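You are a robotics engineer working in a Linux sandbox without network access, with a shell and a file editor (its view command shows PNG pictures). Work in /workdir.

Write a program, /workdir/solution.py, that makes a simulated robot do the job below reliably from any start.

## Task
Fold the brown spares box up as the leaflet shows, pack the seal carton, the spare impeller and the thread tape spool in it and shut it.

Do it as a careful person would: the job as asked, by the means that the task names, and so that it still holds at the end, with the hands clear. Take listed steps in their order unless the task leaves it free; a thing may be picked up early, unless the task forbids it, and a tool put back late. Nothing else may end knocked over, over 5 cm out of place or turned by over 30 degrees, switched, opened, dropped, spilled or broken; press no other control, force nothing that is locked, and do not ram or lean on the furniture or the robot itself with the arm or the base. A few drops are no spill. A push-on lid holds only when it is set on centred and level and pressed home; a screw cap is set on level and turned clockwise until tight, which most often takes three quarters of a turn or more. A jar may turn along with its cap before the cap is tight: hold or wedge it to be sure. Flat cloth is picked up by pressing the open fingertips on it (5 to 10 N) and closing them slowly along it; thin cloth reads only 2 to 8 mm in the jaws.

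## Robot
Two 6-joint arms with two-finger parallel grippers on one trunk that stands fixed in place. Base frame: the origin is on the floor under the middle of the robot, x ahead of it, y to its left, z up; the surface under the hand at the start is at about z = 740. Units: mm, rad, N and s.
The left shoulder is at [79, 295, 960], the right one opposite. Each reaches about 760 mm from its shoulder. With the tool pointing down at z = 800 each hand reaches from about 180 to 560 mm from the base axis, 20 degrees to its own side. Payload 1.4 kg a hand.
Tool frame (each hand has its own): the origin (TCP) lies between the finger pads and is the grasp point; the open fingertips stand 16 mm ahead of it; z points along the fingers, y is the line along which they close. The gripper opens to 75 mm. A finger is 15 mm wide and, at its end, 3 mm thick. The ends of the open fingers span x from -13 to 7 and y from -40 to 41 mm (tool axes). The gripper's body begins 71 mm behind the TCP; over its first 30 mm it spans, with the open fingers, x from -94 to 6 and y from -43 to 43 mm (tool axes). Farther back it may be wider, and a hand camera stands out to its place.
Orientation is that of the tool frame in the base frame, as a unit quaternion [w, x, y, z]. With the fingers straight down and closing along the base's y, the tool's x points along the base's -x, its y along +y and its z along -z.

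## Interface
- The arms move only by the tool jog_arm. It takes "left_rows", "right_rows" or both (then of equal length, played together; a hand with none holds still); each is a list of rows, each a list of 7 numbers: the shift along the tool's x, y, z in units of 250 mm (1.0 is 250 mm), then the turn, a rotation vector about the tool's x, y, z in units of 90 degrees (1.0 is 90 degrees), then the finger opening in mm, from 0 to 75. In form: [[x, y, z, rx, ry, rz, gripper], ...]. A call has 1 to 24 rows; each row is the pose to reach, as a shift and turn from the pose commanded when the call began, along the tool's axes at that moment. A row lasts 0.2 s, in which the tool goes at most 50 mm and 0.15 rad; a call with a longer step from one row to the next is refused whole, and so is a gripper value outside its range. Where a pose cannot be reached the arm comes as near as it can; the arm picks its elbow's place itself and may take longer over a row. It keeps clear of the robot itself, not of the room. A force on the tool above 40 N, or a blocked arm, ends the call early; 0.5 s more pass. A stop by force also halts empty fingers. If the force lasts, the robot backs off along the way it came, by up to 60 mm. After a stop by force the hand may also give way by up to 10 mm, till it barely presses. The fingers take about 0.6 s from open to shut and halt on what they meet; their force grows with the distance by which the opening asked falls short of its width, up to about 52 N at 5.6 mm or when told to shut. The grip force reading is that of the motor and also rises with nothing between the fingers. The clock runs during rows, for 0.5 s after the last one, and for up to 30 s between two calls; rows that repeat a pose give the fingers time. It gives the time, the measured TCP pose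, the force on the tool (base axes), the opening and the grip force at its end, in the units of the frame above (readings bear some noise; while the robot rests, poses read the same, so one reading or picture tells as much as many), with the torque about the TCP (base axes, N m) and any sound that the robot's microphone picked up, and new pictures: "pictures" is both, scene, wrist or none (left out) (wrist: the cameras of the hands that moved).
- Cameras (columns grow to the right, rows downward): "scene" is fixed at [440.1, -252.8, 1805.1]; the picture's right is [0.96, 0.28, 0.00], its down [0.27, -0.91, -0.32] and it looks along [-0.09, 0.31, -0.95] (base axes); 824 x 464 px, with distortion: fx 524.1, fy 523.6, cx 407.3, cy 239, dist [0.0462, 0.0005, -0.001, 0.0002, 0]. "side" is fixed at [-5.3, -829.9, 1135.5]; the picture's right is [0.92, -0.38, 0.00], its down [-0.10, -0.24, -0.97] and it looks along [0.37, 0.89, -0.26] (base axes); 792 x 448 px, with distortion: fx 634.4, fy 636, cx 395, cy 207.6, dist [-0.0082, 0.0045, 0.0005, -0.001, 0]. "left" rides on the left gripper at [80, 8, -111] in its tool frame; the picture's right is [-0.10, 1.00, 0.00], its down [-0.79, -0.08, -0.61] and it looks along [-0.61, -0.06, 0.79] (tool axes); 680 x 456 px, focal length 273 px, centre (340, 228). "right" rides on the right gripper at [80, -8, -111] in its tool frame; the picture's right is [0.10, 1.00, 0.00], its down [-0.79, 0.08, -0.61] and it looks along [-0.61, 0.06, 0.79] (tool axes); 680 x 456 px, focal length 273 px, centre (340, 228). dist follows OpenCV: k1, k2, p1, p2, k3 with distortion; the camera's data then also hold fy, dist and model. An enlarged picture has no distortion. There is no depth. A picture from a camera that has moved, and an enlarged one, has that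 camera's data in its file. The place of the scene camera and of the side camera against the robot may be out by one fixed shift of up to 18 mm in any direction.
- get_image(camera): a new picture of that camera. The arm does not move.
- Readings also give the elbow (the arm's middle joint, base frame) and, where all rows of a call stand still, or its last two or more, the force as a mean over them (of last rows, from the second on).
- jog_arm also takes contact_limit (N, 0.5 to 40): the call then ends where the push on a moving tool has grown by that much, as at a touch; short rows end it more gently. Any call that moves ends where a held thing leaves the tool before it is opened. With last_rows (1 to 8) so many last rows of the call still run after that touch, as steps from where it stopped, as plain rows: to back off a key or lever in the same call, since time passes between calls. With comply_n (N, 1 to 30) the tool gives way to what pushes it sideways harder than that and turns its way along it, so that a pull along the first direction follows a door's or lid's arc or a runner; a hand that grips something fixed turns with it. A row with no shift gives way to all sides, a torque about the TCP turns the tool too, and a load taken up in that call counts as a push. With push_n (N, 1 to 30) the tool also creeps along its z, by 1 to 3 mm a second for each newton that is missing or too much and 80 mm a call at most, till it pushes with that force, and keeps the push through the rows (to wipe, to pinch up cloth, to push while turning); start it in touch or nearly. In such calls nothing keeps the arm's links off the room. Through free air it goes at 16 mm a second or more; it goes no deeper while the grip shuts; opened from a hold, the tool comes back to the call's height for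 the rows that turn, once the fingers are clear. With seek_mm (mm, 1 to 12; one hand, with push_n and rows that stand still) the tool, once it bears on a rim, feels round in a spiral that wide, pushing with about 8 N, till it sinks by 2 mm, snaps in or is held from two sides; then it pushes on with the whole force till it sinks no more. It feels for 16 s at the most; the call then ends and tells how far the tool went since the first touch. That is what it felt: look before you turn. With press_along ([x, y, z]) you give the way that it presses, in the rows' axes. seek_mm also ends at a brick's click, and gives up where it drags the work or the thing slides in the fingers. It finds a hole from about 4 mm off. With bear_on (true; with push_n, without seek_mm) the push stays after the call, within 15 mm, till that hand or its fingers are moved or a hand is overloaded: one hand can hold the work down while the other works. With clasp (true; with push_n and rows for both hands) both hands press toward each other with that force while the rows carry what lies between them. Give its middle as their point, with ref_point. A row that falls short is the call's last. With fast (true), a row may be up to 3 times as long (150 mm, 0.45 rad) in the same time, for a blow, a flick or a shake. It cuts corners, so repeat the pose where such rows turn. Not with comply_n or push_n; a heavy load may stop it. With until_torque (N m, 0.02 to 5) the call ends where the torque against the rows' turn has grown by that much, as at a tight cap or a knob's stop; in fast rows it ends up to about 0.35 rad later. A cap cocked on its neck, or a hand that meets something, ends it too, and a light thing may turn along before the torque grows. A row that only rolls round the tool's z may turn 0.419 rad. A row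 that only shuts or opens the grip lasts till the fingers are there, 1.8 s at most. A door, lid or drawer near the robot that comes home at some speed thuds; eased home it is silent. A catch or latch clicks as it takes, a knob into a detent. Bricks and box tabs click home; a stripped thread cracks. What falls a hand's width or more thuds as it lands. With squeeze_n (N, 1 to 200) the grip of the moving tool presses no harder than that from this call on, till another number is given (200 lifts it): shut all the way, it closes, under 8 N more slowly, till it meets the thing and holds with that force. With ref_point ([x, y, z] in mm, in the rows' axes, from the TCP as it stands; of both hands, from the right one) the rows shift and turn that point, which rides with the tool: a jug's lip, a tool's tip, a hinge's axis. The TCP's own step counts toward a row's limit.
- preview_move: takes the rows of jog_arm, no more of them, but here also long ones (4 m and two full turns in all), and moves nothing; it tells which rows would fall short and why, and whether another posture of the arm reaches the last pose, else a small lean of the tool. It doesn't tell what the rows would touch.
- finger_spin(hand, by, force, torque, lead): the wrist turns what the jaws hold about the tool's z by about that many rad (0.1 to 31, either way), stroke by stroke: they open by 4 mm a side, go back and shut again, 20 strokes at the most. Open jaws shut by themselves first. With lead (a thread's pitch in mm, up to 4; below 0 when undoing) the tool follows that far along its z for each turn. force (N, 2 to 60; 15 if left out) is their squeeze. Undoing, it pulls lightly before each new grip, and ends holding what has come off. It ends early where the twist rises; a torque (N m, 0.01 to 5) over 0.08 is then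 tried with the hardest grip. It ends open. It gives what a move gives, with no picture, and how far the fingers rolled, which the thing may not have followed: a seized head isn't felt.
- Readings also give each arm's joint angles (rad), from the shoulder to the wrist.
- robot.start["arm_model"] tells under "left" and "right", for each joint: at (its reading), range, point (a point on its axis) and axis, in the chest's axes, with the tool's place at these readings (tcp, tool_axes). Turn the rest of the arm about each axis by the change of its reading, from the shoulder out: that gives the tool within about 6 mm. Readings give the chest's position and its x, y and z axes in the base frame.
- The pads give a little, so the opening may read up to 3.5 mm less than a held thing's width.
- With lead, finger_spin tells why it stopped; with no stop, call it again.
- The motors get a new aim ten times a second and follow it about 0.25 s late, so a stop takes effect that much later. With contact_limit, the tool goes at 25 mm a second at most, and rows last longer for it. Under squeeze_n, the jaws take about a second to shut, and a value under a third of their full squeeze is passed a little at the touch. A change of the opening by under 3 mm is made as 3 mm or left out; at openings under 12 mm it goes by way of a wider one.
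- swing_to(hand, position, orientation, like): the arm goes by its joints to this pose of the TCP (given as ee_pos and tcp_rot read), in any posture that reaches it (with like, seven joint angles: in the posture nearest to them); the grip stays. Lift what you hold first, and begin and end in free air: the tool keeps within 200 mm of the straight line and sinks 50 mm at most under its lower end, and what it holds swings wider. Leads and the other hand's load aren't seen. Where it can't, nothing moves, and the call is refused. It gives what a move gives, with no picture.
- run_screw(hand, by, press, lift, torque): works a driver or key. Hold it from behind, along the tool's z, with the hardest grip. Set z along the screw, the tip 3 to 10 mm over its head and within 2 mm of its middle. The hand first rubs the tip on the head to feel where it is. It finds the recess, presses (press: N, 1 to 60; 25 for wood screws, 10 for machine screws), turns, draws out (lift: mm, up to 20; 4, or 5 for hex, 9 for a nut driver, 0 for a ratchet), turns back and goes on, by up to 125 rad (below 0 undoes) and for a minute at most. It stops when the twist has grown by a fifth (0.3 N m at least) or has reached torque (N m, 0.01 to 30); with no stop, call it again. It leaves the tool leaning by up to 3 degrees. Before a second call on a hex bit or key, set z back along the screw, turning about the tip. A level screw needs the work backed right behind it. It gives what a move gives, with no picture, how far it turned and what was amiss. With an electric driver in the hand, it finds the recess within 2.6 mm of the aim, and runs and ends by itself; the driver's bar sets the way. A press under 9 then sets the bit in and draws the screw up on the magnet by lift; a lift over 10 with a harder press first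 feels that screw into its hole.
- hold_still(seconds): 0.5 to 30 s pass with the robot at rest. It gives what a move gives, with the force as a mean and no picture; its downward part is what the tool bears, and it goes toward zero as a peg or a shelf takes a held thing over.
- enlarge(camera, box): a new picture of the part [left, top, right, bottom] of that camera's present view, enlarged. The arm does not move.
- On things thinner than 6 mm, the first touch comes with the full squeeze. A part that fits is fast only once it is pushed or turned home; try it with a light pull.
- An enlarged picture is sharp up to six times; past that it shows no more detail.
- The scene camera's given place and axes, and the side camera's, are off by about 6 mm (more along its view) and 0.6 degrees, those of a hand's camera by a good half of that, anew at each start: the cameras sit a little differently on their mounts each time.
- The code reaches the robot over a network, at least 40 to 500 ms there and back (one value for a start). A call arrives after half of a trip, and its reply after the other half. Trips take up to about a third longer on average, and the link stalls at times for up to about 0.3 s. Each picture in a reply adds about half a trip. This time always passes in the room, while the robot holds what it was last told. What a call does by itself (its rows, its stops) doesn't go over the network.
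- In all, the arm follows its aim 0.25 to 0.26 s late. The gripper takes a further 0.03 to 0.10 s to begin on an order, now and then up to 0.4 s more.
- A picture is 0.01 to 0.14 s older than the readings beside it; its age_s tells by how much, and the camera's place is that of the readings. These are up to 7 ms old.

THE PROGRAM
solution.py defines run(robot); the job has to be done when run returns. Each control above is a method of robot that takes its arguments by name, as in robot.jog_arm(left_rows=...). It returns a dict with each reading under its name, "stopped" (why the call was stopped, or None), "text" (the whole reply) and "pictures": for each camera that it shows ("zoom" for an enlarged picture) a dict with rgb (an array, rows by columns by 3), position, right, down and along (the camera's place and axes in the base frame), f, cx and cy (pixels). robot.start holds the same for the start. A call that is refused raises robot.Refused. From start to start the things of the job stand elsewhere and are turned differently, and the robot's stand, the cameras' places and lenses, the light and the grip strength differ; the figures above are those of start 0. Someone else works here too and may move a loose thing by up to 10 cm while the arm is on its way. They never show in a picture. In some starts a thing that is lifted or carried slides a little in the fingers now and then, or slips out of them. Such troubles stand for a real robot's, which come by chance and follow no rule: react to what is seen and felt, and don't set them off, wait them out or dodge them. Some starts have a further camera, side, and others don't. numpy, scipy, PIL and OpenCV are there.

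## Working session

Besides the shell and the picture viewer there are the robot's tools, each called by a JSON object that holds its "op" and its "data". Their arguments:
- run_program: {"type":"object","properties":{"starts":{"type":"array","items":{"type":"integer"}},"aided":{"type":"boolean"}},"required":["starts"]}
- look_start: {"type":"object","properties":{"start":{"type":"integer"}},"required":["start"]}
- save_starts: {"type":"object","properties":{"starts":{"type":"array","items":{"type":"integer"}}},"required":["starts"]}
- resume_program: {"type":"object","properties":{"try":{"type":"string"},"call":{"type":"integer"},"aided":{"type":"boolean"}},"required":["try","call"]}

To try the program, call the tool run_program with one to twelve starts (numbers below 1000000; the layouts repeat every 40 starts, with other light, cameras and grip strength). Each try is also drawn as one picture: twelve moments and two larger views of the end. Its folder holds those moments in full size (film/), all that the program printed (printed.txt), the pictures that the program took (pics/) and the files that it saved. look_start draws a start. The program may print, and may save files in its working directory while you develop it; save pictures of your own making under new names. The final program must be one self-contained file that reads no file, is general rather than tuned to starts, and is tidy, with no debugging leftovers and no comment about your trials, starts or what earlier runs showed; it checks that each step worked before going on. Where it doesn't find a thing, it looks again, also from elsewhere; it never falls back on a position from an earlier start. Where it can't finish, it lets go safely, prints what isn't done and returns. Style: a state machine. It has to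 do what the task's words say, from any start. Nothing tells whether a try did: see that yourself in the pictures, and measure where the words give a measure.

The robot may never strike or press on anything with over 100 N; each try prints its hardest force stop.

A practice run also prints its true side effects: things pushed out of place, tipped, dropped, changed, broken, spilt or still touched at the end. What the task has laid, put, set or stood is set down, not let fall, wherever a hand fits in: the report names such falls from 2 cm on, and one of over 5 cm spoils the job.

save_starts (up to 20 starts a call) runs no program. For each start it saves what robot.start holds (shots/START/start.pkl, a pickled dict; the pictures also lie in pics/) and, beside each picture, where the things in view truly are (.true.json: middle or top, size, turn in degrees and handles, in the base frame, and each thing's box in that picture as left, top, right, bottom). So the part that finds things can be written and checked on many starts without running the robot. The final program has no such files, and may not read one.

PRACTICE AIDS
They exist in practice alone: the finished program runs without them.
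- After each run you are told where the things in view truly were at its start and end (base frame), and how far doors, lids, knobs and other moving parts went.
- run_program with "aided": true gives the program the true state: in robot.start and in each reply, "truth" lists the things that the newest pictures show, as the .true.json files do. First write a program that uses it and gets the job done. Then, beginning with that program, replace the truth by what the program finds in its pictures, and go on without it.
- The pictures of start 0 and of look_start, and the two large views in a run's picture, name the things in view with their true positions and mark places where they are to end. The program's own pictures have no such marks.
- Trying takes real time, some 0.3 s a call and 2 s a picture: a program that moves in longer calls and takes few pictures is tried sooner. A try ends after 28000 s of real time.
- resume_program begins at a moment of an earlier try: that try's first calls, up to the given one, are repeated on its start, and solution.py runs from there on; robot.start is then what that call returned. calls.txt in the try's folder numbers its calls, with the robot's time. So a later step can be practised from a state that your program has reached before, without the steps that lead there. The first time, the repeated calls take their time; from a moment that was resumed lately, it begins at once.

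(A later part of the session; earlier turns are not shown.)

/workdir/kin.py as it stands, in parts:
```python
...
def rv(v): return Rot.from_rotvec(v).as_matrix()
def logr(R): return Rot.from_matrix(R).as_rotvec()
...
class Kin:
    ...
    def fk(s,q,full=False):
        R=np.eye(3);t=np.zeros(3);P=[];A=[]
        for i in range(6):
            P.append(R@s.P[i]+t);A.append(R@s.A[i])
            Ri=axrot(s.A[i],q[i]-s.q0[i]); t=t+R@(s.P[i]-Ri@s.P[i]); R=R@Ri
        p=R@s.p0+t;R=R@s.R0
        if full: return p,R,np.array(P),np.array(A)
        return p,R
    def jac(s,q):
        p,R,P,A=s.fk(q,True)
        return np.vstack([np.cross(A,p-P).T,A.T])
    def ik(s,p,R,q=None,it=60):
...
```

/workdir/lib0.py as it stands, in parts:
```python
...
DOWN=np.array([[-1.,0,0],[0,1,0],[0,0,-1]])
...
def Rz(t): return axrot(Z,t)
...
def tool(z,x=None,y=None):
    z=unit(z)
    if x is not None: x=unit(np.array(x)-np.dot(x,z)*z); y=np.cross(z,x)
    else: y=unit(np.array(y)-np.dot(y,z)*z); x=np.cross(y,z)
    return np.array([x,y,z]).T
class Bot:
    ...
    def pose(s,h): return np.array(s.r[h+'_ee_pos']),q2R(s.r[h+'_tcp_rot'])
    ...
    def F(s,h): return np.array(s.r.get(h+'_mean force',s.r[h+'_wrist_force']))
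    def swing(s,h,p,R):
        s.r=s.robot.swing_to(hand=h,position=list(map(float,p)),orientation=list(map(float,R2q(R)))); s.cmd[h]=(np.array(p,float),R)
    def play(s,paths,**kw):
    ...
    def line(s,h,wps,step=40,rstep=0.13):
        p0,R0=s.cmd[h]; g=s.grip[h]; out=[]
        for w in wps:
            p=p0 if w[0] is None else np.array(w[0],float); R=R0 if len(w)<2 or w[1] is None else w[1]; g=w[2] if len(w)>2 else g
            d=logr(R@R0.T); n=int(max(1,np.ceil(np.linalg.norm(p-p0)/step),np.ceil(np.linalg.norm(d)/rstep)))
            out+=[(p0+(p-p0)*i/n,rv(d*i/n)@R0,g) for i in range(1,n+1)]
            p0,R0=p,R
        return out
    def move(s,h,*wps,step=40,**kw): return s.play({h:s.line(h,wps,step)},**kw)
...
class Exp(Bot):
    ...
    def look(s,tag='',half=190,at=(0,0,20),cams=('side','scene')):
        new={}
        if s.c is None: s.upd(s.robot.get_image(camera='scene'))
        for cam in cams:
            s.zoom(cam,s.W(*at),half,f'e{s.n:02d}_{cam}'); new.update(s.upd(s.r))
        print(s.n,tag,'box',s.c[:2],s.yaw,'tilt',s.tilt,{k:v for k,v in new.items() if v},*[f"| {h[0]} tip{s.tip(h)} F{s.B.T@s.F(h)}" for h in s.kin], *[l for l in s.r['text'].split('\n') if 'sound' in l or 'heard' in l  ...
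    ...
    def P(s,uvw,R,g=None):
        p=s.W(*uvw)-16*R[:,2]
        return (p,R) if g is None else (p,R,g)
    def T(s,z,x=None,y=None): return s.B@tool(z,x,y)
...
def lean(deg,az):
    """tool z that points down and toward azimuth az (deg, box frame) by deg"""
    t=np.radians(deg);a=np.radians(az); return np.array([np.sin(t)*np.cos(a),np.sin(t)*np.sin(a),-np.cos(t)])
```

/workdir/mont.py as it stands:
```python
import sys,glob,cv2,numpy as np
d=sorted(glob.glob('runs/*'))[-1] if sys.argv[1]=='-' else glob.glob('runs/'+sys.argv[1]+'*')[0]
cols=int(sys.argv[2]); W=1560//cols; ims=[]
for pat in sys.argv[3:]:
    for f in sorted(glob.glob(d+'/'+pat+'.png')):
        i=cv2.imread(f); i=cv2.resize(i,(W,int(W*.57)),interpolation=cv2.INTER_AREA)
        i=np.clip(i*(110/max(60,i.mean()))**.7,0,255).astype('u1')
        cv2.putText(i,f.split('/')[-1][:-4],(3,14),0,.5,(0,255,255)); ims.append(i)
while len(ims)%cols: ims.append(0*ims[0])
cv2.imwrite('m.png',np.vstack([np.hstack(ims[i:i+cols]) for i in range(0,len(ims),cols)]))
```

View /workdir/m.png

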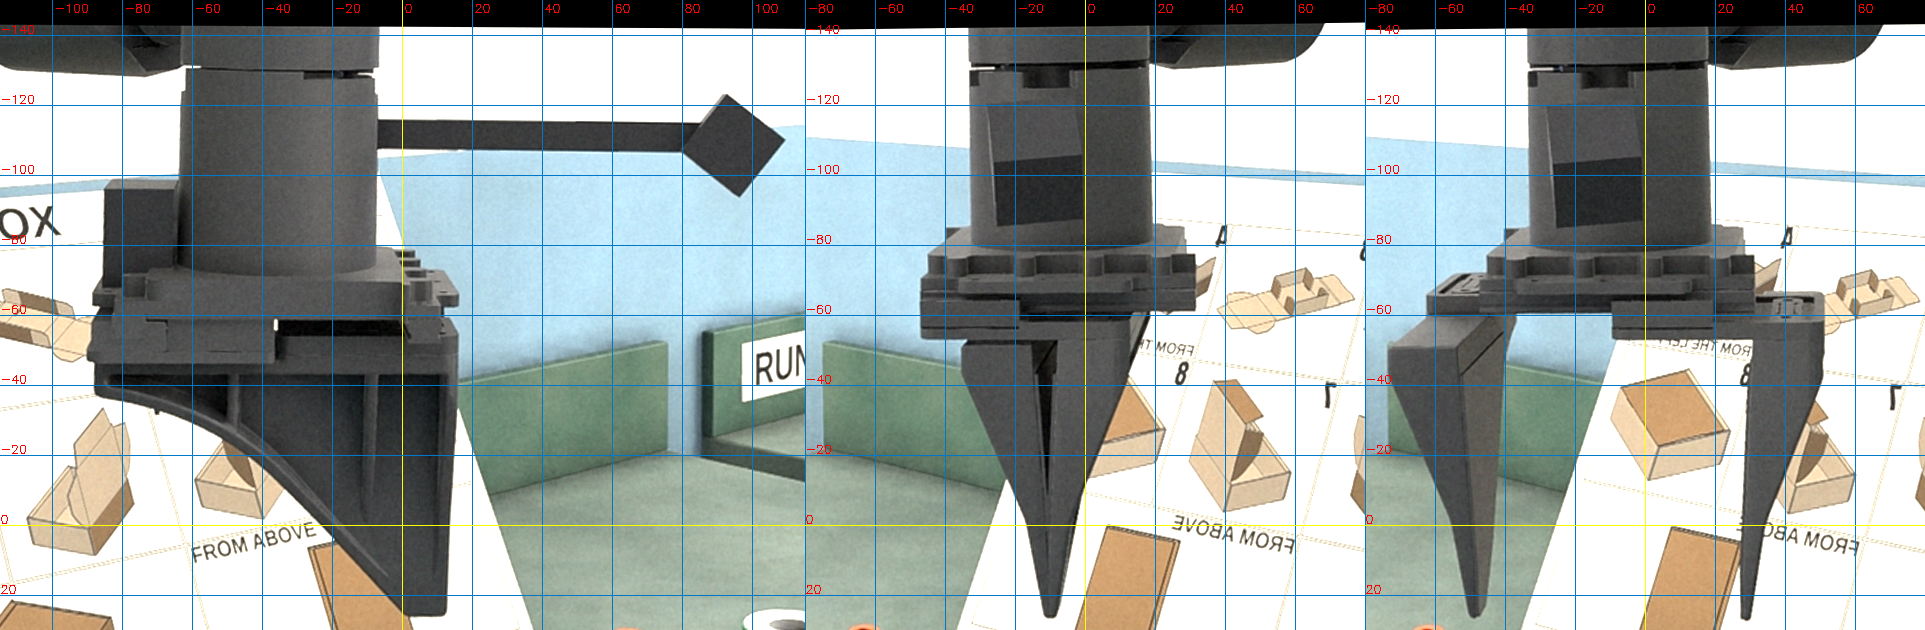

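```bash
cd /workdir; cat > reach.py <<'E'
from lib0 import *
st=pickle.load(open('shots/0/start.pkl','rb')); k=Kin(st,'left')
q=np.array([0,0,0,0,np.pi/2,0]); p,R,P,A=k.fk(q,True); print(P,A.round(3).tolist(),p,R.round(3).tolist())
for zt in (740,800,900):
  for roll in (0,90,180):
    s=''
    for tilt in (-30,-15,0,15,30,45,60,75):
        ok=[]
        for r in range(100,800,10):
            R=tool(lean(tilt,0),y=[0,1,0])@Rz(np.radians(roll if roll<180 else 115)); p=np.array([60+r,300,zt])-16*R[:,2]
            q,e=k.ik(p,R,[0,1.0,1.5,.5,1.57,-np.radians(roll if roll<180 else 115)])
            if e<1: ok.append(r)
        s+=f' {tilt}:{(ok[0],ok[-1]) if ok else None}'
    print(zt,roll,s)
E
python3 reach.py
cat > top.py <<'E'
import pickle,numpy as np,cv2,json
def ortho(P,z=740,S=.3):
    xs=np.arange(950,50,-1/S); ys=np.arange(700,-560,-1/S); Y,X=np.meshgrid(ys,xs)
    D=np.stack([X,Y,0*X+z],-1)-P['position']; d=D@P['along']; a=D@P['right']/d; b=D@P['down']/d
    k=P['dist']; r2=a*a+b*b; f=1+k[0]*r2+k[1]*r2*r2
    return cv2.remap(P['rgb'][...,::-1].copy(),(P['cx']+P['f']*a*f).astype('f4'),(P['cy']+P['fy']*b*f).astype('f4'),1)
I=[]
for s in range(40):
    o=ortho(pickle.load(open(f'shots/{s}/start.pkl','rb'))['pictures']['scene'],S=.25); cv2.putText(o,str(s),(2,14),0,.5,(0,255,255))
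    cv2.drawMarker(o,(175,int((950-380)*.25)),(0,0,255),0,10); I.append(o)
cv2.imwrite('m.png',np.vstack([np.hstack(I[i:i+6]) if i<36 else np.hstack(I[36:]+[0*I[0]]*2) for i in range(0,40,6)]))
E
python3 top.py
```

```text
[[  60.1  300.   918.9]
 [  80.1  300.   959.8]
 [  80.1  300.  1223.8]
 [  20.2  300.  1468.9]
 [ -19.2  300.  1542.9]
 [  20.3  299.9 1578.2]] [[0.0, 0.0, -1.0], [0.0, 1.0, 0.0], [0.0, 1.0, -0.0], [0.0, 1.0, 0.0], [-1.0, 0.0, 0.0], [-0.0, -0.0, -1.0]] [  64.2  300.  1709.1] [[1.0, 0.0, 0.0], [-0.0, 1.0, 0.0], [-0.0, -0.0, 1.0]]
740 0  -30:(100, 350) -15:(100, 420) 0:(100, 490) 15:(120, 560) 30:(200, 620) 45:(260, 680) 60:(340, 730) 75:(490, 760)
740 90  -30:(100, 380) -15:(100, 460) 0:(100, 530) 15:(160, 600) 30:(230, 660) 45:(270, 710) 60:(100, 740) 75:(520, 750)
740 180  -30:(100, 390) -15:(100, 480) 0:(110, 550) 15:(180, 620) 30:(250, 680) 45:(100, 720) 60:(410, 750) 75:(530, 750)
800 0  -30:(100, 320) -15:(100, 410) 0:(100, 480) 15:(100, 550) 30:(100, 620) 45:(240, 680) 60:(310, 730) 75:(430, 770)
800 90  -30:(100, 350) -15:(100, 440) 0:(100, 520) 15:(100, 590) 30:(200, 660) 45:(280, 710) 60:(100, 750) 75:(100, 770)
800 180  -30:(100, 360) -15:(100, 460) 0:(100, 540) 15:(100, 610) 30:(230, 670) 45:(300, 730) 60:(100, 760) 75:(500, 770)
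900 0  -30:(100, 240) -15:(100, 340) 0:(100, 440) 15:(100, 520) 30:(100, 590) 45:(120, 660) 60:(190, 720) 75:(330, 770)
900 90  -30:(100, 240) -15:(100, 370) 0:(100, 480) 15:(100, 560) 30:(100, 630) 45:(120, 700) 60:(100, 750) 75:(100, 780)
900 180  -30:(100, 230) -15:(100, 380) 0:(100, 500) 15:(100, 580) 30:(100, 650) 45:(120, 710) 60:(100, 760) 75:(100, 780)
```

View /workdir/m.png

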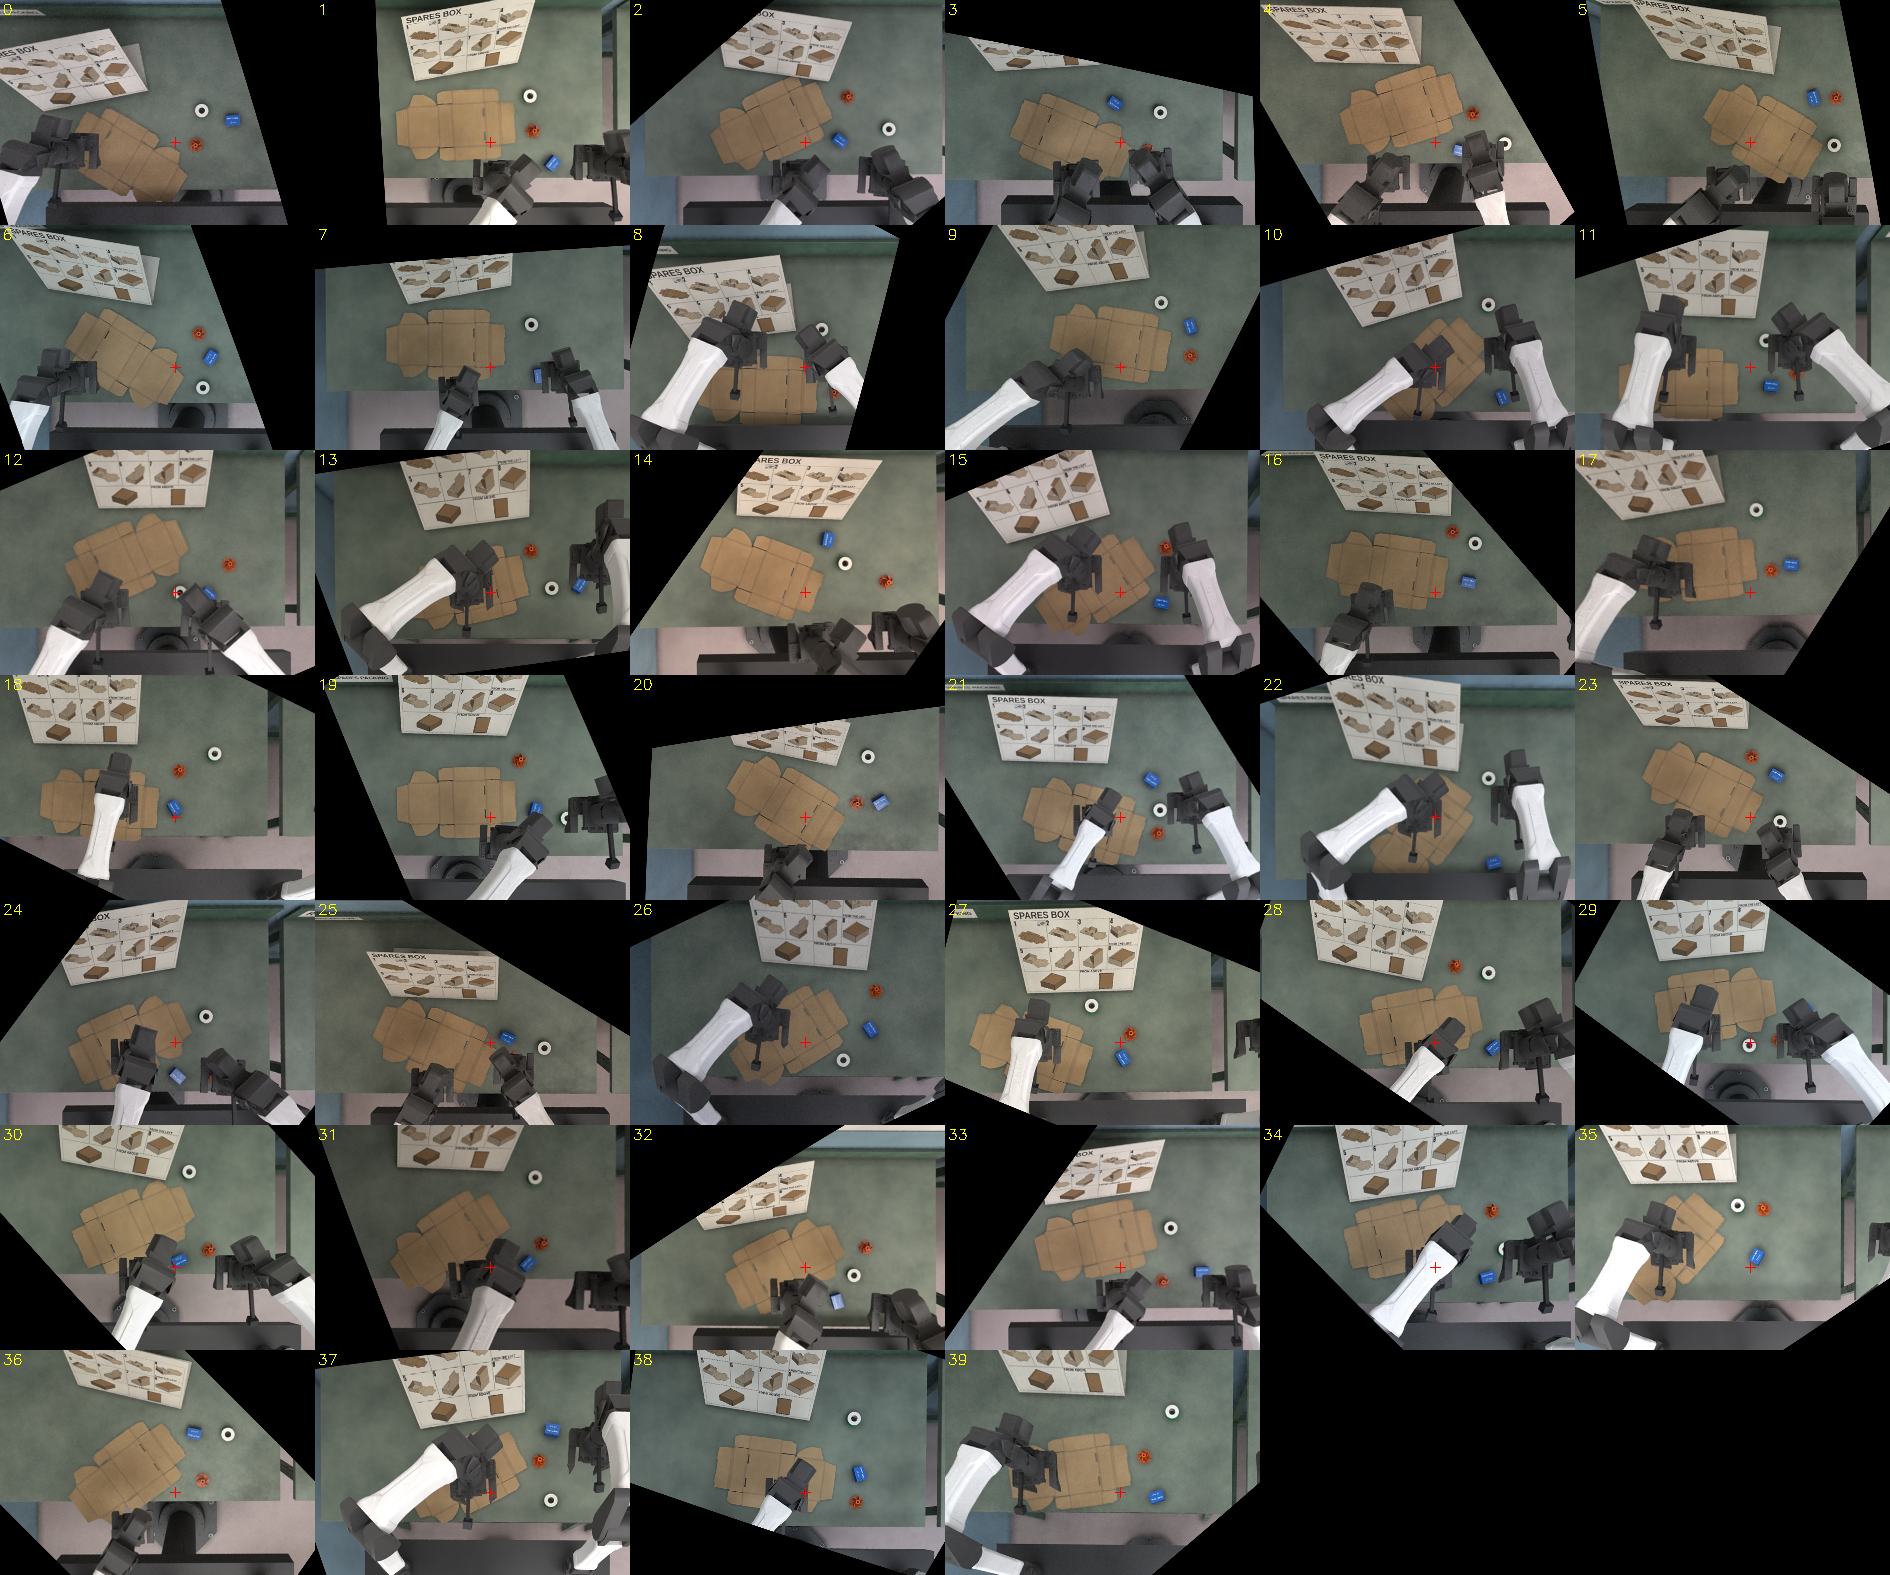

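```bash
cd /workdir
cat > solution.py <<'E'
import sys; sys.path.insert(0,'/workdir')
from lib0 import *
def run(robot):
    b=Exp(robot); c0=b.c.copy()
    Rl=b.T(lean(25,0),x=[0,1,0]); Rr=b.T(lean(30,90),x=[-1,0,0])
    b.ok('left',*b.P([-160,10,0],Rl)); b.ok('left',*b.P([-60,10,40],Rl)); b.ok('right',*b.P([20,-30,0],Rr))
    b.swing('left',*b.P([-165,10,80],Rl)); b.swing('right',*b.P([20,-30,80],Rr))
    b.play({'left':b.line('left',[b.P([-165,10,25],Rl,0)],15),'right':b.line('right',[b.P([20,-30,25],Rr,0)],15)})
    b.move('right',b.P([20,-30,-30],Rr),step=10); b.look('hold')
    b.move('left',b.P([-165,10,-8],Rl),step=5); b.look('table')
    b.move('left',b.P([-128,10,-8],Rl),step=4); b.look('edge')
    for a in (8,16,25,35,45):
        t=np.radians(a); b.move('left',b.P([-86.5-42*np.cos(t),10,42*np.sin(t)],Rl),step=3); b.look(a)
    b.move('left',b.P([-170,10,30],Rl),step=10); b.look('off')
E
```

```text
(no output)
```

{"op": "run_program", "data": {"starts": [13], "aided": true}}

```text
start 13: the program crashed; ended at 1 s after 4 calls; force stops 0; side effects: none; picture: runs/008_start13/film.png
truly, at the start (base frame, mm): brown spares box middle [406.0, 45.0, 741.0], turned 13.0 degrees; seal carton middle [405.0, -351.0, 752.0], turned 149.0 degrees; brown spares box inside top [406.0, 47.0, 743.0], turned 13.0 degrees; spare impeller middle [544.0, -158.0, 751.0], turned 3.0 degrees; thread tape spool middle [392.0, -239.0, 749.0], turned 73.0 degrees; brown spares box left side middle [295.0, 19.0, 741.0], turned to -0.0 degrees (shut 90.0, open 0.0); brown spares box left back ear middle [274.0, 109.0, 741.0], turned to 0.0 degrees (shut 90.0, open 0.0); brown spares box left front ear middle [317.0, -71.0, 741.0], turned to -0.0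 degrees (shut 90.0, open 0.0); brown spares box back wall middle [385.0, 137.0, 741.0], turned to -0.0 degrees (shut 90.0, open 0.0); brown spares box left lid wing middle [264.0, 203.0, 741.0], turned to 0.0 degrees (shut 90.0, open 0.0); brown spares box front wall middle [428.0, -47.0, 741.0], turned to -0.0 degrees (shut 90.0, open 0.0); brown spares box wall top middle [435.0, -77.0, 741.0], turned to -0.0 degrees (shut 90.0, open 0.0); brown spares box lid middle [364.0, 224.0, 741.0], turned to -0.0 degrees (shut 90.0, open 0.0); brown spares box inner wall middle [442.0, -106.0, 741.0], turned to -0.0 degrees (shut 90.0, open 0.0); brown spares box right side middle [517.0, 71.0, 741.0], turned to -0.0 degrees (shut 90.0, open 0.0); brown spares box right back ear middle [496.0, 161.0, 741.0], turned to 0.0 degrees (shut 90.0, open 0.0)
truly, at the end (base frame, mm): brown spares box middle [406.0, 45.0, 741.0], turned 13.0 degrees; seal carton middle [405.0, -351.0, 752.0], turned 149.0 degrees; brown spares box inside top [406.0, 47.0, 743.0], turned 13.0 degrees; spare impeller middle [544.0, -158.0, 751.0], turned 3.0 degrees; thread tape spool middle [392.0, -239.0, 749.0], turned 73.0 degrees; brown spares box left side middle [295.0, 19.0, 741.0], turned to -0.0 degrees (shut 90.0, open 0.0); brown spares box left back ear middle [274.0, 109.0, 741.0], turned to 0.0 degrees (shut 90.0, open 0.0); brown spares box left front ear middle [317.0, -71.0, 741.0], turned to -0.0 degrees (shut 90.0, open 0.0); brown spares box back wall middle [385.0, 137.0, 741.0], turned to -0.0 degrees (shut 90.0, open 0.0); brown spares box left lid wing middle [264.0, 203.0, 741.0], turned to 0.0 degrees (shut 90.0, open 0.0); brown spares box front wall middle [428.0,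 -47.0, 741.0], turned to -0.0 degrees (shut 90.0, open 0.0); brown spares box wall top middle [435.0, -77.0, 741.0], turned to -0.0 degrees (shut 90.0, open 0.0); brown spares box lid middle [364.0, 224.0, 741.0], turned to -0.0 degrees (shut 90.0, open 0.0); brown spares box inner wall middle [442.0, -106.0, 741.0], turned to -0.0 degrees (shut 90.0, open 0.0); brown spares box right side middle [517.0, 71.0, 741.0], turned to -0.0 degrees (shut 90.0, open 0.0); brown spares box right back ear middle [496.0, 161.0, 741.0], turned to 0.0 degrees (shut 90.0, open 0.0)
truly, parts that move: brown spares box left side turns from 90 (shut) to 0 (open) degrees: -0 at the start, -0 to -0 on the way, -0 at the end; brown spares box left back ear turns from 90 (shut) to 0 (open) degrees: 0 at the start, 0 to 0 on the way, 0 at the end; brown spares box left front ear turns from 90 (shut) to 0 (open) degrees: -0 at the start, -0 to -0 on the way, -0 at the end; brown spares box back wall turns from 90 (shut) to 0 (open) degrees: -0 at the start, -0 to -0 on the way, -0 at the end; brown spares box left lid wing turns from 90 (shut) to 0 (open) degrees: 0 at the start, 0 to 0 on the way, 0 at the end; brown spares box front wall turns from 90 (shut) to 0 (open) degrees: -0 at the start, -0 to -0 on the way, -0 at the end; brown spares box wall top turns from 90 (shut) to 0 (open) degrees: -0 at the start, -0 to -0 on the way, -0 at the end; brown spares box lid turns from 90 (shut) to 0 (open) degrees: -0 at the start, -0 to -0 on the way, -0 at the end
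0  box [406.  45.] 13.0 tilt 0 {} | l tip[-132.8   31.1  197.3] F[-1.  -0.1 -0.6] | r tip[-153.3 -317.8  224.6] F[-0.8 -0.2 -0.3]
Traceback (most recent call last):
  File "solution.py", line 7, in run
    b.swing('left',*b.P([-165,10,80],Rl)); b.swing('right',*b.P([20,-30,80],Rr))
    ~~~~~~~^^^^^^^^^^^^^^^^^^^^^^^^^^^^^^
  File "/workdir/lib0.py", line 22, in swing
    s.r=s.robot.swing_to(hand=h,position=list(map(float,p)),orientation=list(map(float,R2q(R)))); s.cmd[h]=(np.array(p,float),R)
        ~~~~~~~~~~~~~~~~^^^^^^^^^^^^^^^^^^^^^^^^^^^^^^^^^^^^^^^^^^^^^^^^^^^^^^^^^^^^^^^^^^^^^^^^
Refused: it found no way there; nothing moved
```

```bash
cd /workdir; cat >> lib0.py <<'E'
def preview(b,**paths):
    args={}
    for h,v in paths.items():
        p0,R0=b.cmd[h]
        args[h+'_rows']=[[*map(float,R0.T@(w[0]-p0)/250),*map(float,logr(R0.T@w[1])/(np.pi/2)),float(w[2]) if len(w)>2 else 0.] for w in v]
    return b.robot.preview_move(**args)['text']
E
cat > solution.py <<'E'
import sys; sys.path.insert(0,'/workdir')
from lib0 import *
def run(robot):
    b=Bot(robot)
    b.swing('right',[300,-400,950],DOWN)
    b.swing('left',[380,100,850],DOWN)
    b.play({h:[(*b.cmd[h],0)]*3 for h in b.kin})
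    for z in (760,820,880):
      for nm,R in (('cam-x',DOWN),('cam+y',tool(-Z,x=[0,1,0])),('cam+y lean25',tool(lean(25,0),x=[0,1,0]))):
        print(z,nm,preview(b,left=[(np.array([380,60,z]),R)]+[(np.array([x,60,z]),R) for x in range(320,90,-10)])[:260])
    # hand to hand
    for nm,Rl,Rr in (('side by side',DOWN,DOWN),('back to back',tool(-Z,x=[0,1,0]),tool(-Z,x=[0,-1,0])),('lean30',tool(lean(30,-90),x=[-1,0,0]),tool(lean(30,90),x=[-1,0,0]))):
        b.swing('left',[350,200,850],Rl); b.swing('right',[350,-100,850],Rr)
        print(nm,preview(b,left=[(np.array([350,y,850]),Rl) for y in range(130,-110,-10)])[:360])
        try:
            b.move('left',([350,-90,850],Rl),step=15); print(b.pose('left')[0],b.pose('right')[0],b.F('left'),b.r['stopped'],b.r['text'].split('\n')[-1])
        except Exception as e: print(e)
        b.cmd['left']=b.pose('left'); b.move('left',([350,200,850],Rl)); b.swing('right',[350,-250,850],DOWN)
E
```

```text
(no output)
```

{"op": "run_program", "data": {"starts": [1]}}

```text
start 1: the program ran to its end; ended at 36 s after 30 calls; force stops 0; side effects: none; picture: runs/009_start1/film.png
truly, at the start (base frame, mm): brown spares box middle [460.0, 70.0, 741.0], turned 3.0 degrees; seal carton middle [306.0, -259.0, 752.0], turned -40.0 degrees; brown spares box inside top [460.0, 72.0, 743.0], turned 3.0 degrees; spare impeller middle [434.0, -185.0, 751.0], turned -19.0 degrees; thread tape spool middle [574.0, -170.0, 749.0], turned -33.0 degrees; brown spares box left side middle [346.0, 65.0, 741.0], turned to -0.0 degrees (shut 90.0, open 0.0); brown spares box left front ear middle [350.0, -27.0, 741.0], turned to -0.0 degrees (shut 90.0, open 0.0); brown spares box left back ear middle [342.0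, 158.0, 741.0], turned to 0.0 degrees (shut 90.0, open 0.0); brown spares box front wall middle [464.0, -24.0, 741.0], turned to -0.0 degrees (shut 90.0, open 0.0); brown spares box wall top middle [466.0, -55.0, 741.0], turned to -0.0 degrees (shut 90.0, open 0.0); brown spares box left lid wing middle [349.0, 252.0, 741.0], turned to 0.0 degrees (shut 90.0, open 0.0); brown spares box back wall middle [456.0, 165.0, 741.0], turned to -0.0 degrees (shut 90.0, open 0.0); brown spares box inner wall middle [467.0, -85.0, 741.0], turned to -0.0 degrees (shut 90.0, open 0.0); brown spares box lid middle [452.0, 254.0, 741.0], turned to -0.0 degrees (shut 90.0, open 0.0); brown spares box right side middle [574.0, 76.0, 741.0], turned to -0.0 degrees (shut 90.0, open 0.0); brown spares box right front ear middle [578.0, -17.0, 741.0], turned to -0.0 degrees (shut 90.0, open 0.0)
truly, at the end (base frame, mm): brown spares box middle [460.0, 70.0, 741.0], turned 3.0 degrees; seal carton middle [306.0, -259.0, 752.0], turned -40.0 degrees; brown spares box inside top [460.0, 72.0, 743.0], turned 3.0 degrees; spare impeller middle [434.0, -185.0, 751.0], turned -19.0 degrees; thread tape spool middle [574.0, -170.0, 749.0], turned -33.0 degrees; brown spares box left back ear middle [342.0, 158.0, 741.0], turned to 0.0 degrees (shut 90.0, open 0.0); brown spares box left lid wing middle [349.0, 252.0, 741.0], turned to 0.0 degrees (shut 90.0, open 0.0); brown spares box back wall middle [456.0, 165.0, 741.0], turned to -0.0 degrees (shut 90.0, open 0.0); brown spares box lid middle [452.0, 254.0, 741.0], turned to -0.0 degrees (shut 90.0, open 0.0); brown spares box left side middle [346.0, 65.0, 741.0], turned to -0.0 degrees (shut 90.0, open 0.0); brown spares box lid flap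 middle [448.0, 338.0, 741.0], turned to -0.0 degrees (shut 90.0, open 0.0); brown spares box inner wall middle [467.0, -85.0, 741.0], turned to -0.0 degrees (shut 90.0, open 0.0); brown spares box right lid wing middle [554.0, 261.0, 741.0], turned to 0.0 degrees (shut 90.0, open 0.0); brown spares box left front ear middle [350.0, -27.0, 741.0], turned to -0.0 degrees (shut 90.0, open 0.0); brown spares box right back ear middle [570.0, 168.0, 741.0], turned to 0.0 degrees (shut 90.0, open 0.0); brown spares box wall top middle [466.0, -55.0, 741.0], turned to -0.0 degrees (shut 90.0, open 0.0)
truly, parts that move: brown spares box left side turns from 90 (shut) to 0 (open) degrees: -0 at the start, -0 to -0 on the way, -0 at the end; brown spares box left front ear turns from 90 (shut) to 0 (open) degrees: -0 at the start, -0 to -0 on the way, -0 at the end; brown spares box left back ear turns from 90 (shut) to 0 (open) degrees: 0 at the start, 0 to 0 on the way, 0 at the end; brown spares box front wall turns from 90 (shut) to 0 (open) degrees: -0 at the start, -0 to -0 on the way, -0 at the end; brown spares box wall top turns from 90 (shut) to 0 (open) degrees: -0 at the start, -0 to -0 on the way, -0 at the end; brown spares box left lid wing turns from 90 (shut) to 0 (open) degrees: 0 at the start, 0 to 0 on the way, 0 at the end; brown spares box back wall turns from 90 (shut) to 0 (open) degrees: -0 at the start, -0 to -0 on the way, -0 at the end; brown spares box inner wall turns from 90 (shut) to 0 (open) degrees: -0 at the start, -0 to -0 on the way, -0 at the end
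760 cam-x left hand would fall short: row 18, 19, 20, 21, 22, 23, 24 (row 18: the arm would meet the robot's body; short by 11.0 mm and 0.0 rad; no clear posture reaches the last pose from here)
760 cam+y left hand would fall short: row 14, 15, 16, 17, 18, 19, 20, 21, 22, 23, 24 (row 14: the arm would meet the robot's body; short by 7.0 mm and 0.0 rad; no clear posture reaches the last pose from here)
760 cam+y lean25 left hand would fall short: row 11, 12, 13, 14, 15, 16, 17, 18, 19, 20, 21, 22, 23, 24 (row 11: the arm would meet the robot's body; short by 10.0 mm and 0.0 rad; no clear posture reaches the last pose from here)
820 cam-x left hand would fall short: row 18, 19, 20, 21, 22, 23, 24 (row 18: the arm would meet the robot's body; short by 11.0 mm and 0.0 rad; no clear posture reaches the last pose from here)
820 cam+y left hand would fall short: row 17, 18, 19, 20, 21, 22, 23, 24 (row 17: the arm would meet the robot's body; short by 11.0 mm and 0.0 rad; no clear posture reaches the last pose from here)
820 cam+y lean25 left hand would fall short: row 14, 15, 16, 17, 18, 19, 20, 21, 22, 23, 24 (row 14: the arm would meet the robot's body; short by 7.0 mm and 0.0 rad; no clear posture reaches the last pose from here)
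880 cam-x every row is in reach
880 cam+y every row is in reach
880 cam+y lean25 every row is in reach
side by side left hand would fall short: row 10, 11, 12, 13, 14, 15, 16, 17, 18, 19, 20, 21, 22, 23, 24 (row 10: the arm would meet the other arm; short by 10.0 mm and 0.0 rad; no clear posture reaches the last pose from here)
[351.4  51.2 851.4] [ 348.1 -100.2  852.9] [-2.8  1.9 -0.6] None chest axes: [[1.0, 0.0, 0.0], [0.0, 1.0, 0.0], [0.0, 0.0, 1.0]]
back to back left hand would fall short: row 1, 2, 3, 4, 5, 6, 7, 8, 9, 10, 11, 12, 13, 14, 15, 16, 17, 18, 19, 20, 21, 22, 23, 24 (row 1: the arm would meet the other arm; short by 15.0 mm and 0.0 rad; no clear posture reaches the last pose from here)
[351.  149.4 850.1] [ 349.3 -100.3  851.4] [-1.4  1.1  0.3] None chest axes: [[1.0, 0.0, 0.0], [0.0, 1.0, 0.0], [0.0, 0.0, 1.0]]
lean30 every row is in reach
[350.7 -82.  852.1] [ 353.3 -102.4  853.2] [-1.7  2.9  0.5] None chest axes: [[1.0, 0.0, 0.0], [0.0, 1.0, 0.0], [0.0, 0.0, 1.0]]
```

```bash
cd /workdir
cat > solution.py <<'E'
import sys; sys.path.insert(0,'/workdir')
from lib0 import *
def run(robot):
    b=Exp(robot); c0=b.c.copy()
    Rl=b.T(lean(25,0),x=[0,1,0]); Rr=b.T(lean(35,70),x=[0,-1,0])
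    b.ok('left',*b.P([-160,10,0],Rl)); b.ok('left',*b.P([-60,10,40],Rl)); b.ok('right',*b.P([20,-45,0],Rr))
    b.swing('left',*b.P([-165,40,100],Rl)); b.swing('right',*b.P([20,-45,80],Rr))
    b.play({'left':b.line('left',[b.P([-165,40,25],Rl,0)],15),'right':b.line('right',[b.P([20,-45,25],Rr,0)],15)})
    b.move('right',b.P([20,-45,-30],Rr),step=10); b.look('hold')
    b.move('left',b.P([-165,40,-8],Rl),step=5); b.look('table')
    b.move('left',b.P([-128,40,-8],Rl),step=4); b.look('edge')
    for a in (8,16,25,35,45):
        t=np.radians(a); b.move('left',b.P([-86.5-42*np.cos(t),40,42*np.sin(t)],Rl),step=3); b.look(a)
    b.move('left',b.P([-170,40,30],Rl),step=10); b.look('off')
E
```

```text
(no output)
```

{"op": "run_program", "data": {"starts": [1], "aided": true}}

```text
start 1: the program ran to its end; ended at 32 s after 33 calls; force stops 0; side effects: sp box is still touched; picture: runs/010_start1/film.png
truly, at the start (base frame, mm): brown spares box middle [460.0, 70.0, 741.0], turned 3.0 degrees; seal carton middle [306.0, -259.0, 752.0], turned -40.0 degrees; brown spares box inside top [460.0, 72.0, 743.0], turned 3.0 degrees; spare impeller middle [434.0, -185.0, 751.0], turned -19.0 degrees; thread tape spool middle [574.0, -170.0, 749.0], turned -33.0 degrees; brown spares box left side middle [346.0, 65.0, 741.0], turned to -0.0 degrees (shut 90.0, open 0.0); brown spares box left front ear middle [350.0, -27.0, 741.0], turned to -0.0 degrees (shut 90.0, open 0.0); brown spares box left back ear middle [342.0, 158.0, 741.0], turned to 0.0 degrees (shut 90.0, open 0.0); brown spares box front wall middle [464.0, -24.0, 741.0], turned to -0.0 degrees (shut 90.0, open 0.0); brown spares box wall top middle [466.0, -55.0, 741.0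], turned to -0.0 degrees (shut 90.0, open 0.0); brown spares box left lid wing middle [349.0, 252.0, 741.0], turned to 0.0 degrees (shut 90.0, open 0.0); brown spares box back wall middle [456.0, 165.0, 741.0], turned to -0.0 degrees (shut 90.0, open 0.0); brown spares box inner wall middle [467.0, -85.0, 741.0], turned to -0.0 degrees (shut 90.0, open 0.0); brown spares box lid middle [452.0, 254.0, 741.0], turned to -0.0 degrees (shut 90.0, open 0.0); brown spares box right side middle [574.0, 76.0, 741.0], turned to -0.0 degrees (shut 90.0, open 0.0); brown spares box right front ear middle [578.0, -17.0, 741.0], turned to -0.0 degrees (shut 90.0, open 0.0)
truly, at the end (base frame, mm): brown spares box middle [471.0, 80.0, 741.0], turned 4.0 degrees; seal carton middle [306.0, -259.0, 752.0], turned -40.0 degrees; brown spares box inside top [471.0, 82.0, 743.0], turned 4.0 degrees; spare impeller middle [434.0, -185.0, 751.0], turned -19.0 degrees; thread tape spool middle [574.0, -170.0, 749.0], turned -33.0 degrees; brown spares box front wall middle [478.0, -14.0, 742.0], turned to 0.0 degrees (shut 90.0, open 0.0); brown spares box wall top middle [480.0, -45.0, 742.0], turned to -0.0 degrees (shut 90.0, open 0.0); brown spares box left side middle [358.0, 72.0, 742.0], turned to 0.1 degrees (shut 90.0, open 0.0); brown spares box left back ear middle [351.0, 165.0, 742.0], turned to 0.0 degrees (shut 90.0, open 0.0); brown spares box right front ear middle [591.0, -5.0, 742.0], turned to 0.0 degrees (shut 90.0, open 0.0); brown spares box inner wall middle [482.0, -75.0, 742.0], turned to -0.0 degrees (shut 90.0, open 0.0); brown spares box right side middle [585.0, 88.0, 742.0], turned to 0.0 degrees (shut 90.0, open 0.0); brown spares box left front ear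 middle [364.0, -20.0, 742.0], turned to 0.0 degrees (shut 90.0, open 0.0); brown spares box back wall middle [465.0, 174.0, 741.0], turned to 0.0 degrees (shut 90.0, open 0.0); brown spares box right back ear middle [579.0, 180.0, 742.0], turned to 0.0 degrees (shut 90.0, open 0.0); brown spares box left lid wing middle [357.0, 259.0, 742.0], turned to 0.0 degrees (shut 90.0, open 0.0)
truly, parts that move: brown spares box left side turns from 90 (shut) to 0 (open) degrees: -0 at the start, -0 to 0.1 on the way, 0.1 at the end; brown spares box left front ear turns from 90 (shut) to 0 (open) degrees: -0 at the start, -0 to -0 on the way, 0 at the end; brown spares box left back ear turns from 90 (shut) to 0 (open) degrees: 0 at the start, 0 to 0 on the way, 0 at the end; brown spares box front wall turns from 90 (shut) to 0 (open) degrees: -0 at the start, -0 to -0 on the way, 0 at the end; brown spares box wall top turns from 90 (shut) to 0 (open) degrees: -0 at the start, -0 to -0 on the way, -0 at the end; brown spares box left lid wing turns from 90 (shut) to 0 (open) degrees: 0 at the start, 0 to 0 on the way, 0 at the end; brown spares box back wall turns from 90 (shut) to 0 (open) degrees: -0 at the start, -0 to -0 on the way, 0 at the end; brown spares box inner wall turns from 90 (shut) to 0 (open) degrees: -0 at the start, -0 to -0 on the way, -0 at the end
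0  box [460.  70.] 3.0 tilt 0 {} | l tip[-191.1   -7.6  226.2] F[0.4 0.9 0.9] | r tip[-168.2 -307.6  239.5] F[-0.6 -0.1  0.3]
1 hold box [470.  79.] 4.0 tilt 0 {} | l tip[-173.9   33.    29.5] F[ 0.6 -0.4  0.8] | r tip[ 23.3 -43.4   8. ] F[-3.2 -1.9  8.5]
2 table box [470.  79.] 4.0 tilt 0 {} | l tip[-165.2   37.3   -2.8] F[-2.5 -0.   5.3] | r tip[ 23.7 -43.2   7.9] F[-4.2 -3.1  7.9]
3 edge box [471.  79.] 4.0 tilt 0 {} | l tip[-165.2   36.7   -3. ] F[-19.3  -0.9  20. ] | r tip[ 23.1 -42.7   7.7] F[-4.2 -1.7  9.5]
4 8 box [471.  80.] 4.0 tilt 0 {} | l tip[-134.8   42.6    4.4] F[-0.5  1.1  0.7] | r tip[ 23.4 -43.4   8. ] F[-5.1 -2.7  9.9]
5 16 box [471.  80.] 4.0 tilt 0 {} | l tip[-133.6   41.9    5.1] F[ 0.1 -0.6 -1.1] | r tip[ 23.5 -43.3   8. ] F[-4.4 -1.9 10.4]
6 25 box [471.  80.] 4.0 tilt 0 {} | l tip[-130.3   40.7   11.1] F[-0.7 -0.2 -0.2] | r tip[ 23.5 -43.2   8.1] F[-3.9 -2.3  9.7]
7 35 box [471.  80.] 4.0 tilt 0 {} | l tip[-125.4   41.4   18. ] F[ 0.8  0.1 -1.1] | r tip[ 23.6 -43.2   8.1] F[-3.6 -2.5  9.6]
8 45 box [471.  80.] 4.0 tilt 0 {} | l tip[-120.7   41.8   23.8] F[-0.  -0.3 -1.5] | r tip[ 23.7 -43.2   8.3] F[-4.4 -1.8  9.4]
9 off box [471.  80.] 4.0 tilt 0 {} | l tip[-167.6   38.2   26.7] F[ 1.4  0.2 -0.9] | r tip[ 23.8 -43.1   8.3] F[-4.5 -3.2 10.4]
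```

```bash
cd /workdir; cat > solution.py <<'E'
import sys; sys.path.insert(0,'/workdir')
from lib0 import *
def run(robot):
    b=Bot(robot)
    rng=np.random.default_rng(1); log=[]
    b.swing('left',[380,250,880],DOWN)
    b.swing('right',[350,-250,880],DOWN)
    base={'left':np.array([380,230,860.]),'right':np.array([350,-250,860.])}
    for i in range(75):
        paths={}
        for h in base:
          while 1:
            if i%3==0: p=base[h]+rng.uniform(-1,1,3)*[100,70,40]; R=rv(rng.uniform(-1,1,3)*[.4,.4,.7])@DOWN
            else: p=b.cmd[h][0]+rng.normal(size=3)*(4 if i%3==1 else 12); R=rv(rng.normal(size=3)*.02)@b.cmd[h][1]
            q,e=b.kin[h].ik(p,R,b.q(h)); k=b.kin[h]
            if e<.2 and (q>k.rng[:,0]+.15).all() and (q<k.rng[:,1]-.15).all() and q[2]>.6: break
          paths[h]=b.line(h,[(p,R)],step=40 if i%2 else 8)
          paths[h]+= [paths[h][-1]]*3
        b.play(paths)
        log.append({h:(b.cmd[h],b.pose(h),b.q(h),b.F(h),b.r[h+'_moment']) for h in base})
    pickle.dump((log,b.kin),open('fric.pkl','wb'))
E
cat > fr.py <<'E'
from lib0 import *
import glob,sys
np.set_printoptions(precision=2,suppress=True,linewidth=200)
for d in sorted(glob.glob('runs/*'))[-3:]:
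  log,kin=pickle.load(open(d+'/fric.pkl','rb'))
  for h in ['left','right']:
    E=[];T=[];D=[];qp=None;Q=[];G=[]
    for L in log:
        cmd,pose,q,F,M=L[h]
        qm,_=kin[h].ik(*pose,q)
        qc,e=kin[h].ik(*cmd,q); J=kin[h].jac(q)
        if qp is not None: E.append(qm-qc); T.append(J[:3].T@F/1000+J[3:].T@np.array(M)); D.append(qm-qp); Q.append(q)
        qp=qm
    E,T,D,Q=map(np.array,(E,T,D,Q))
    print(d,h,'K',(E*T).sum(0)/(E*E).sum(0))
    for j in range(6):
        m=abs(D[:,j])>0.008; s=np.sign(D[m,j]); A=np.c_[-s,s*0+1]; c=np.linalg.lstsq(A,E[m,j],rcond=None)[0]
        fast=(np.arange(1,75)%2==1)[m]
        print('   j',j,'band,bias',c*1e3,'rms',round((A@c-E[m,j]).std()*1e3,1),'fast/slow',np.array([(-E[m,j]*s)[fast].mean(),(-E[m,j]*s)[~fast].mean()])*1e3, 'max',round(abs(E[:,j]).max()*1e3))
E
```

```text
(no output)
```

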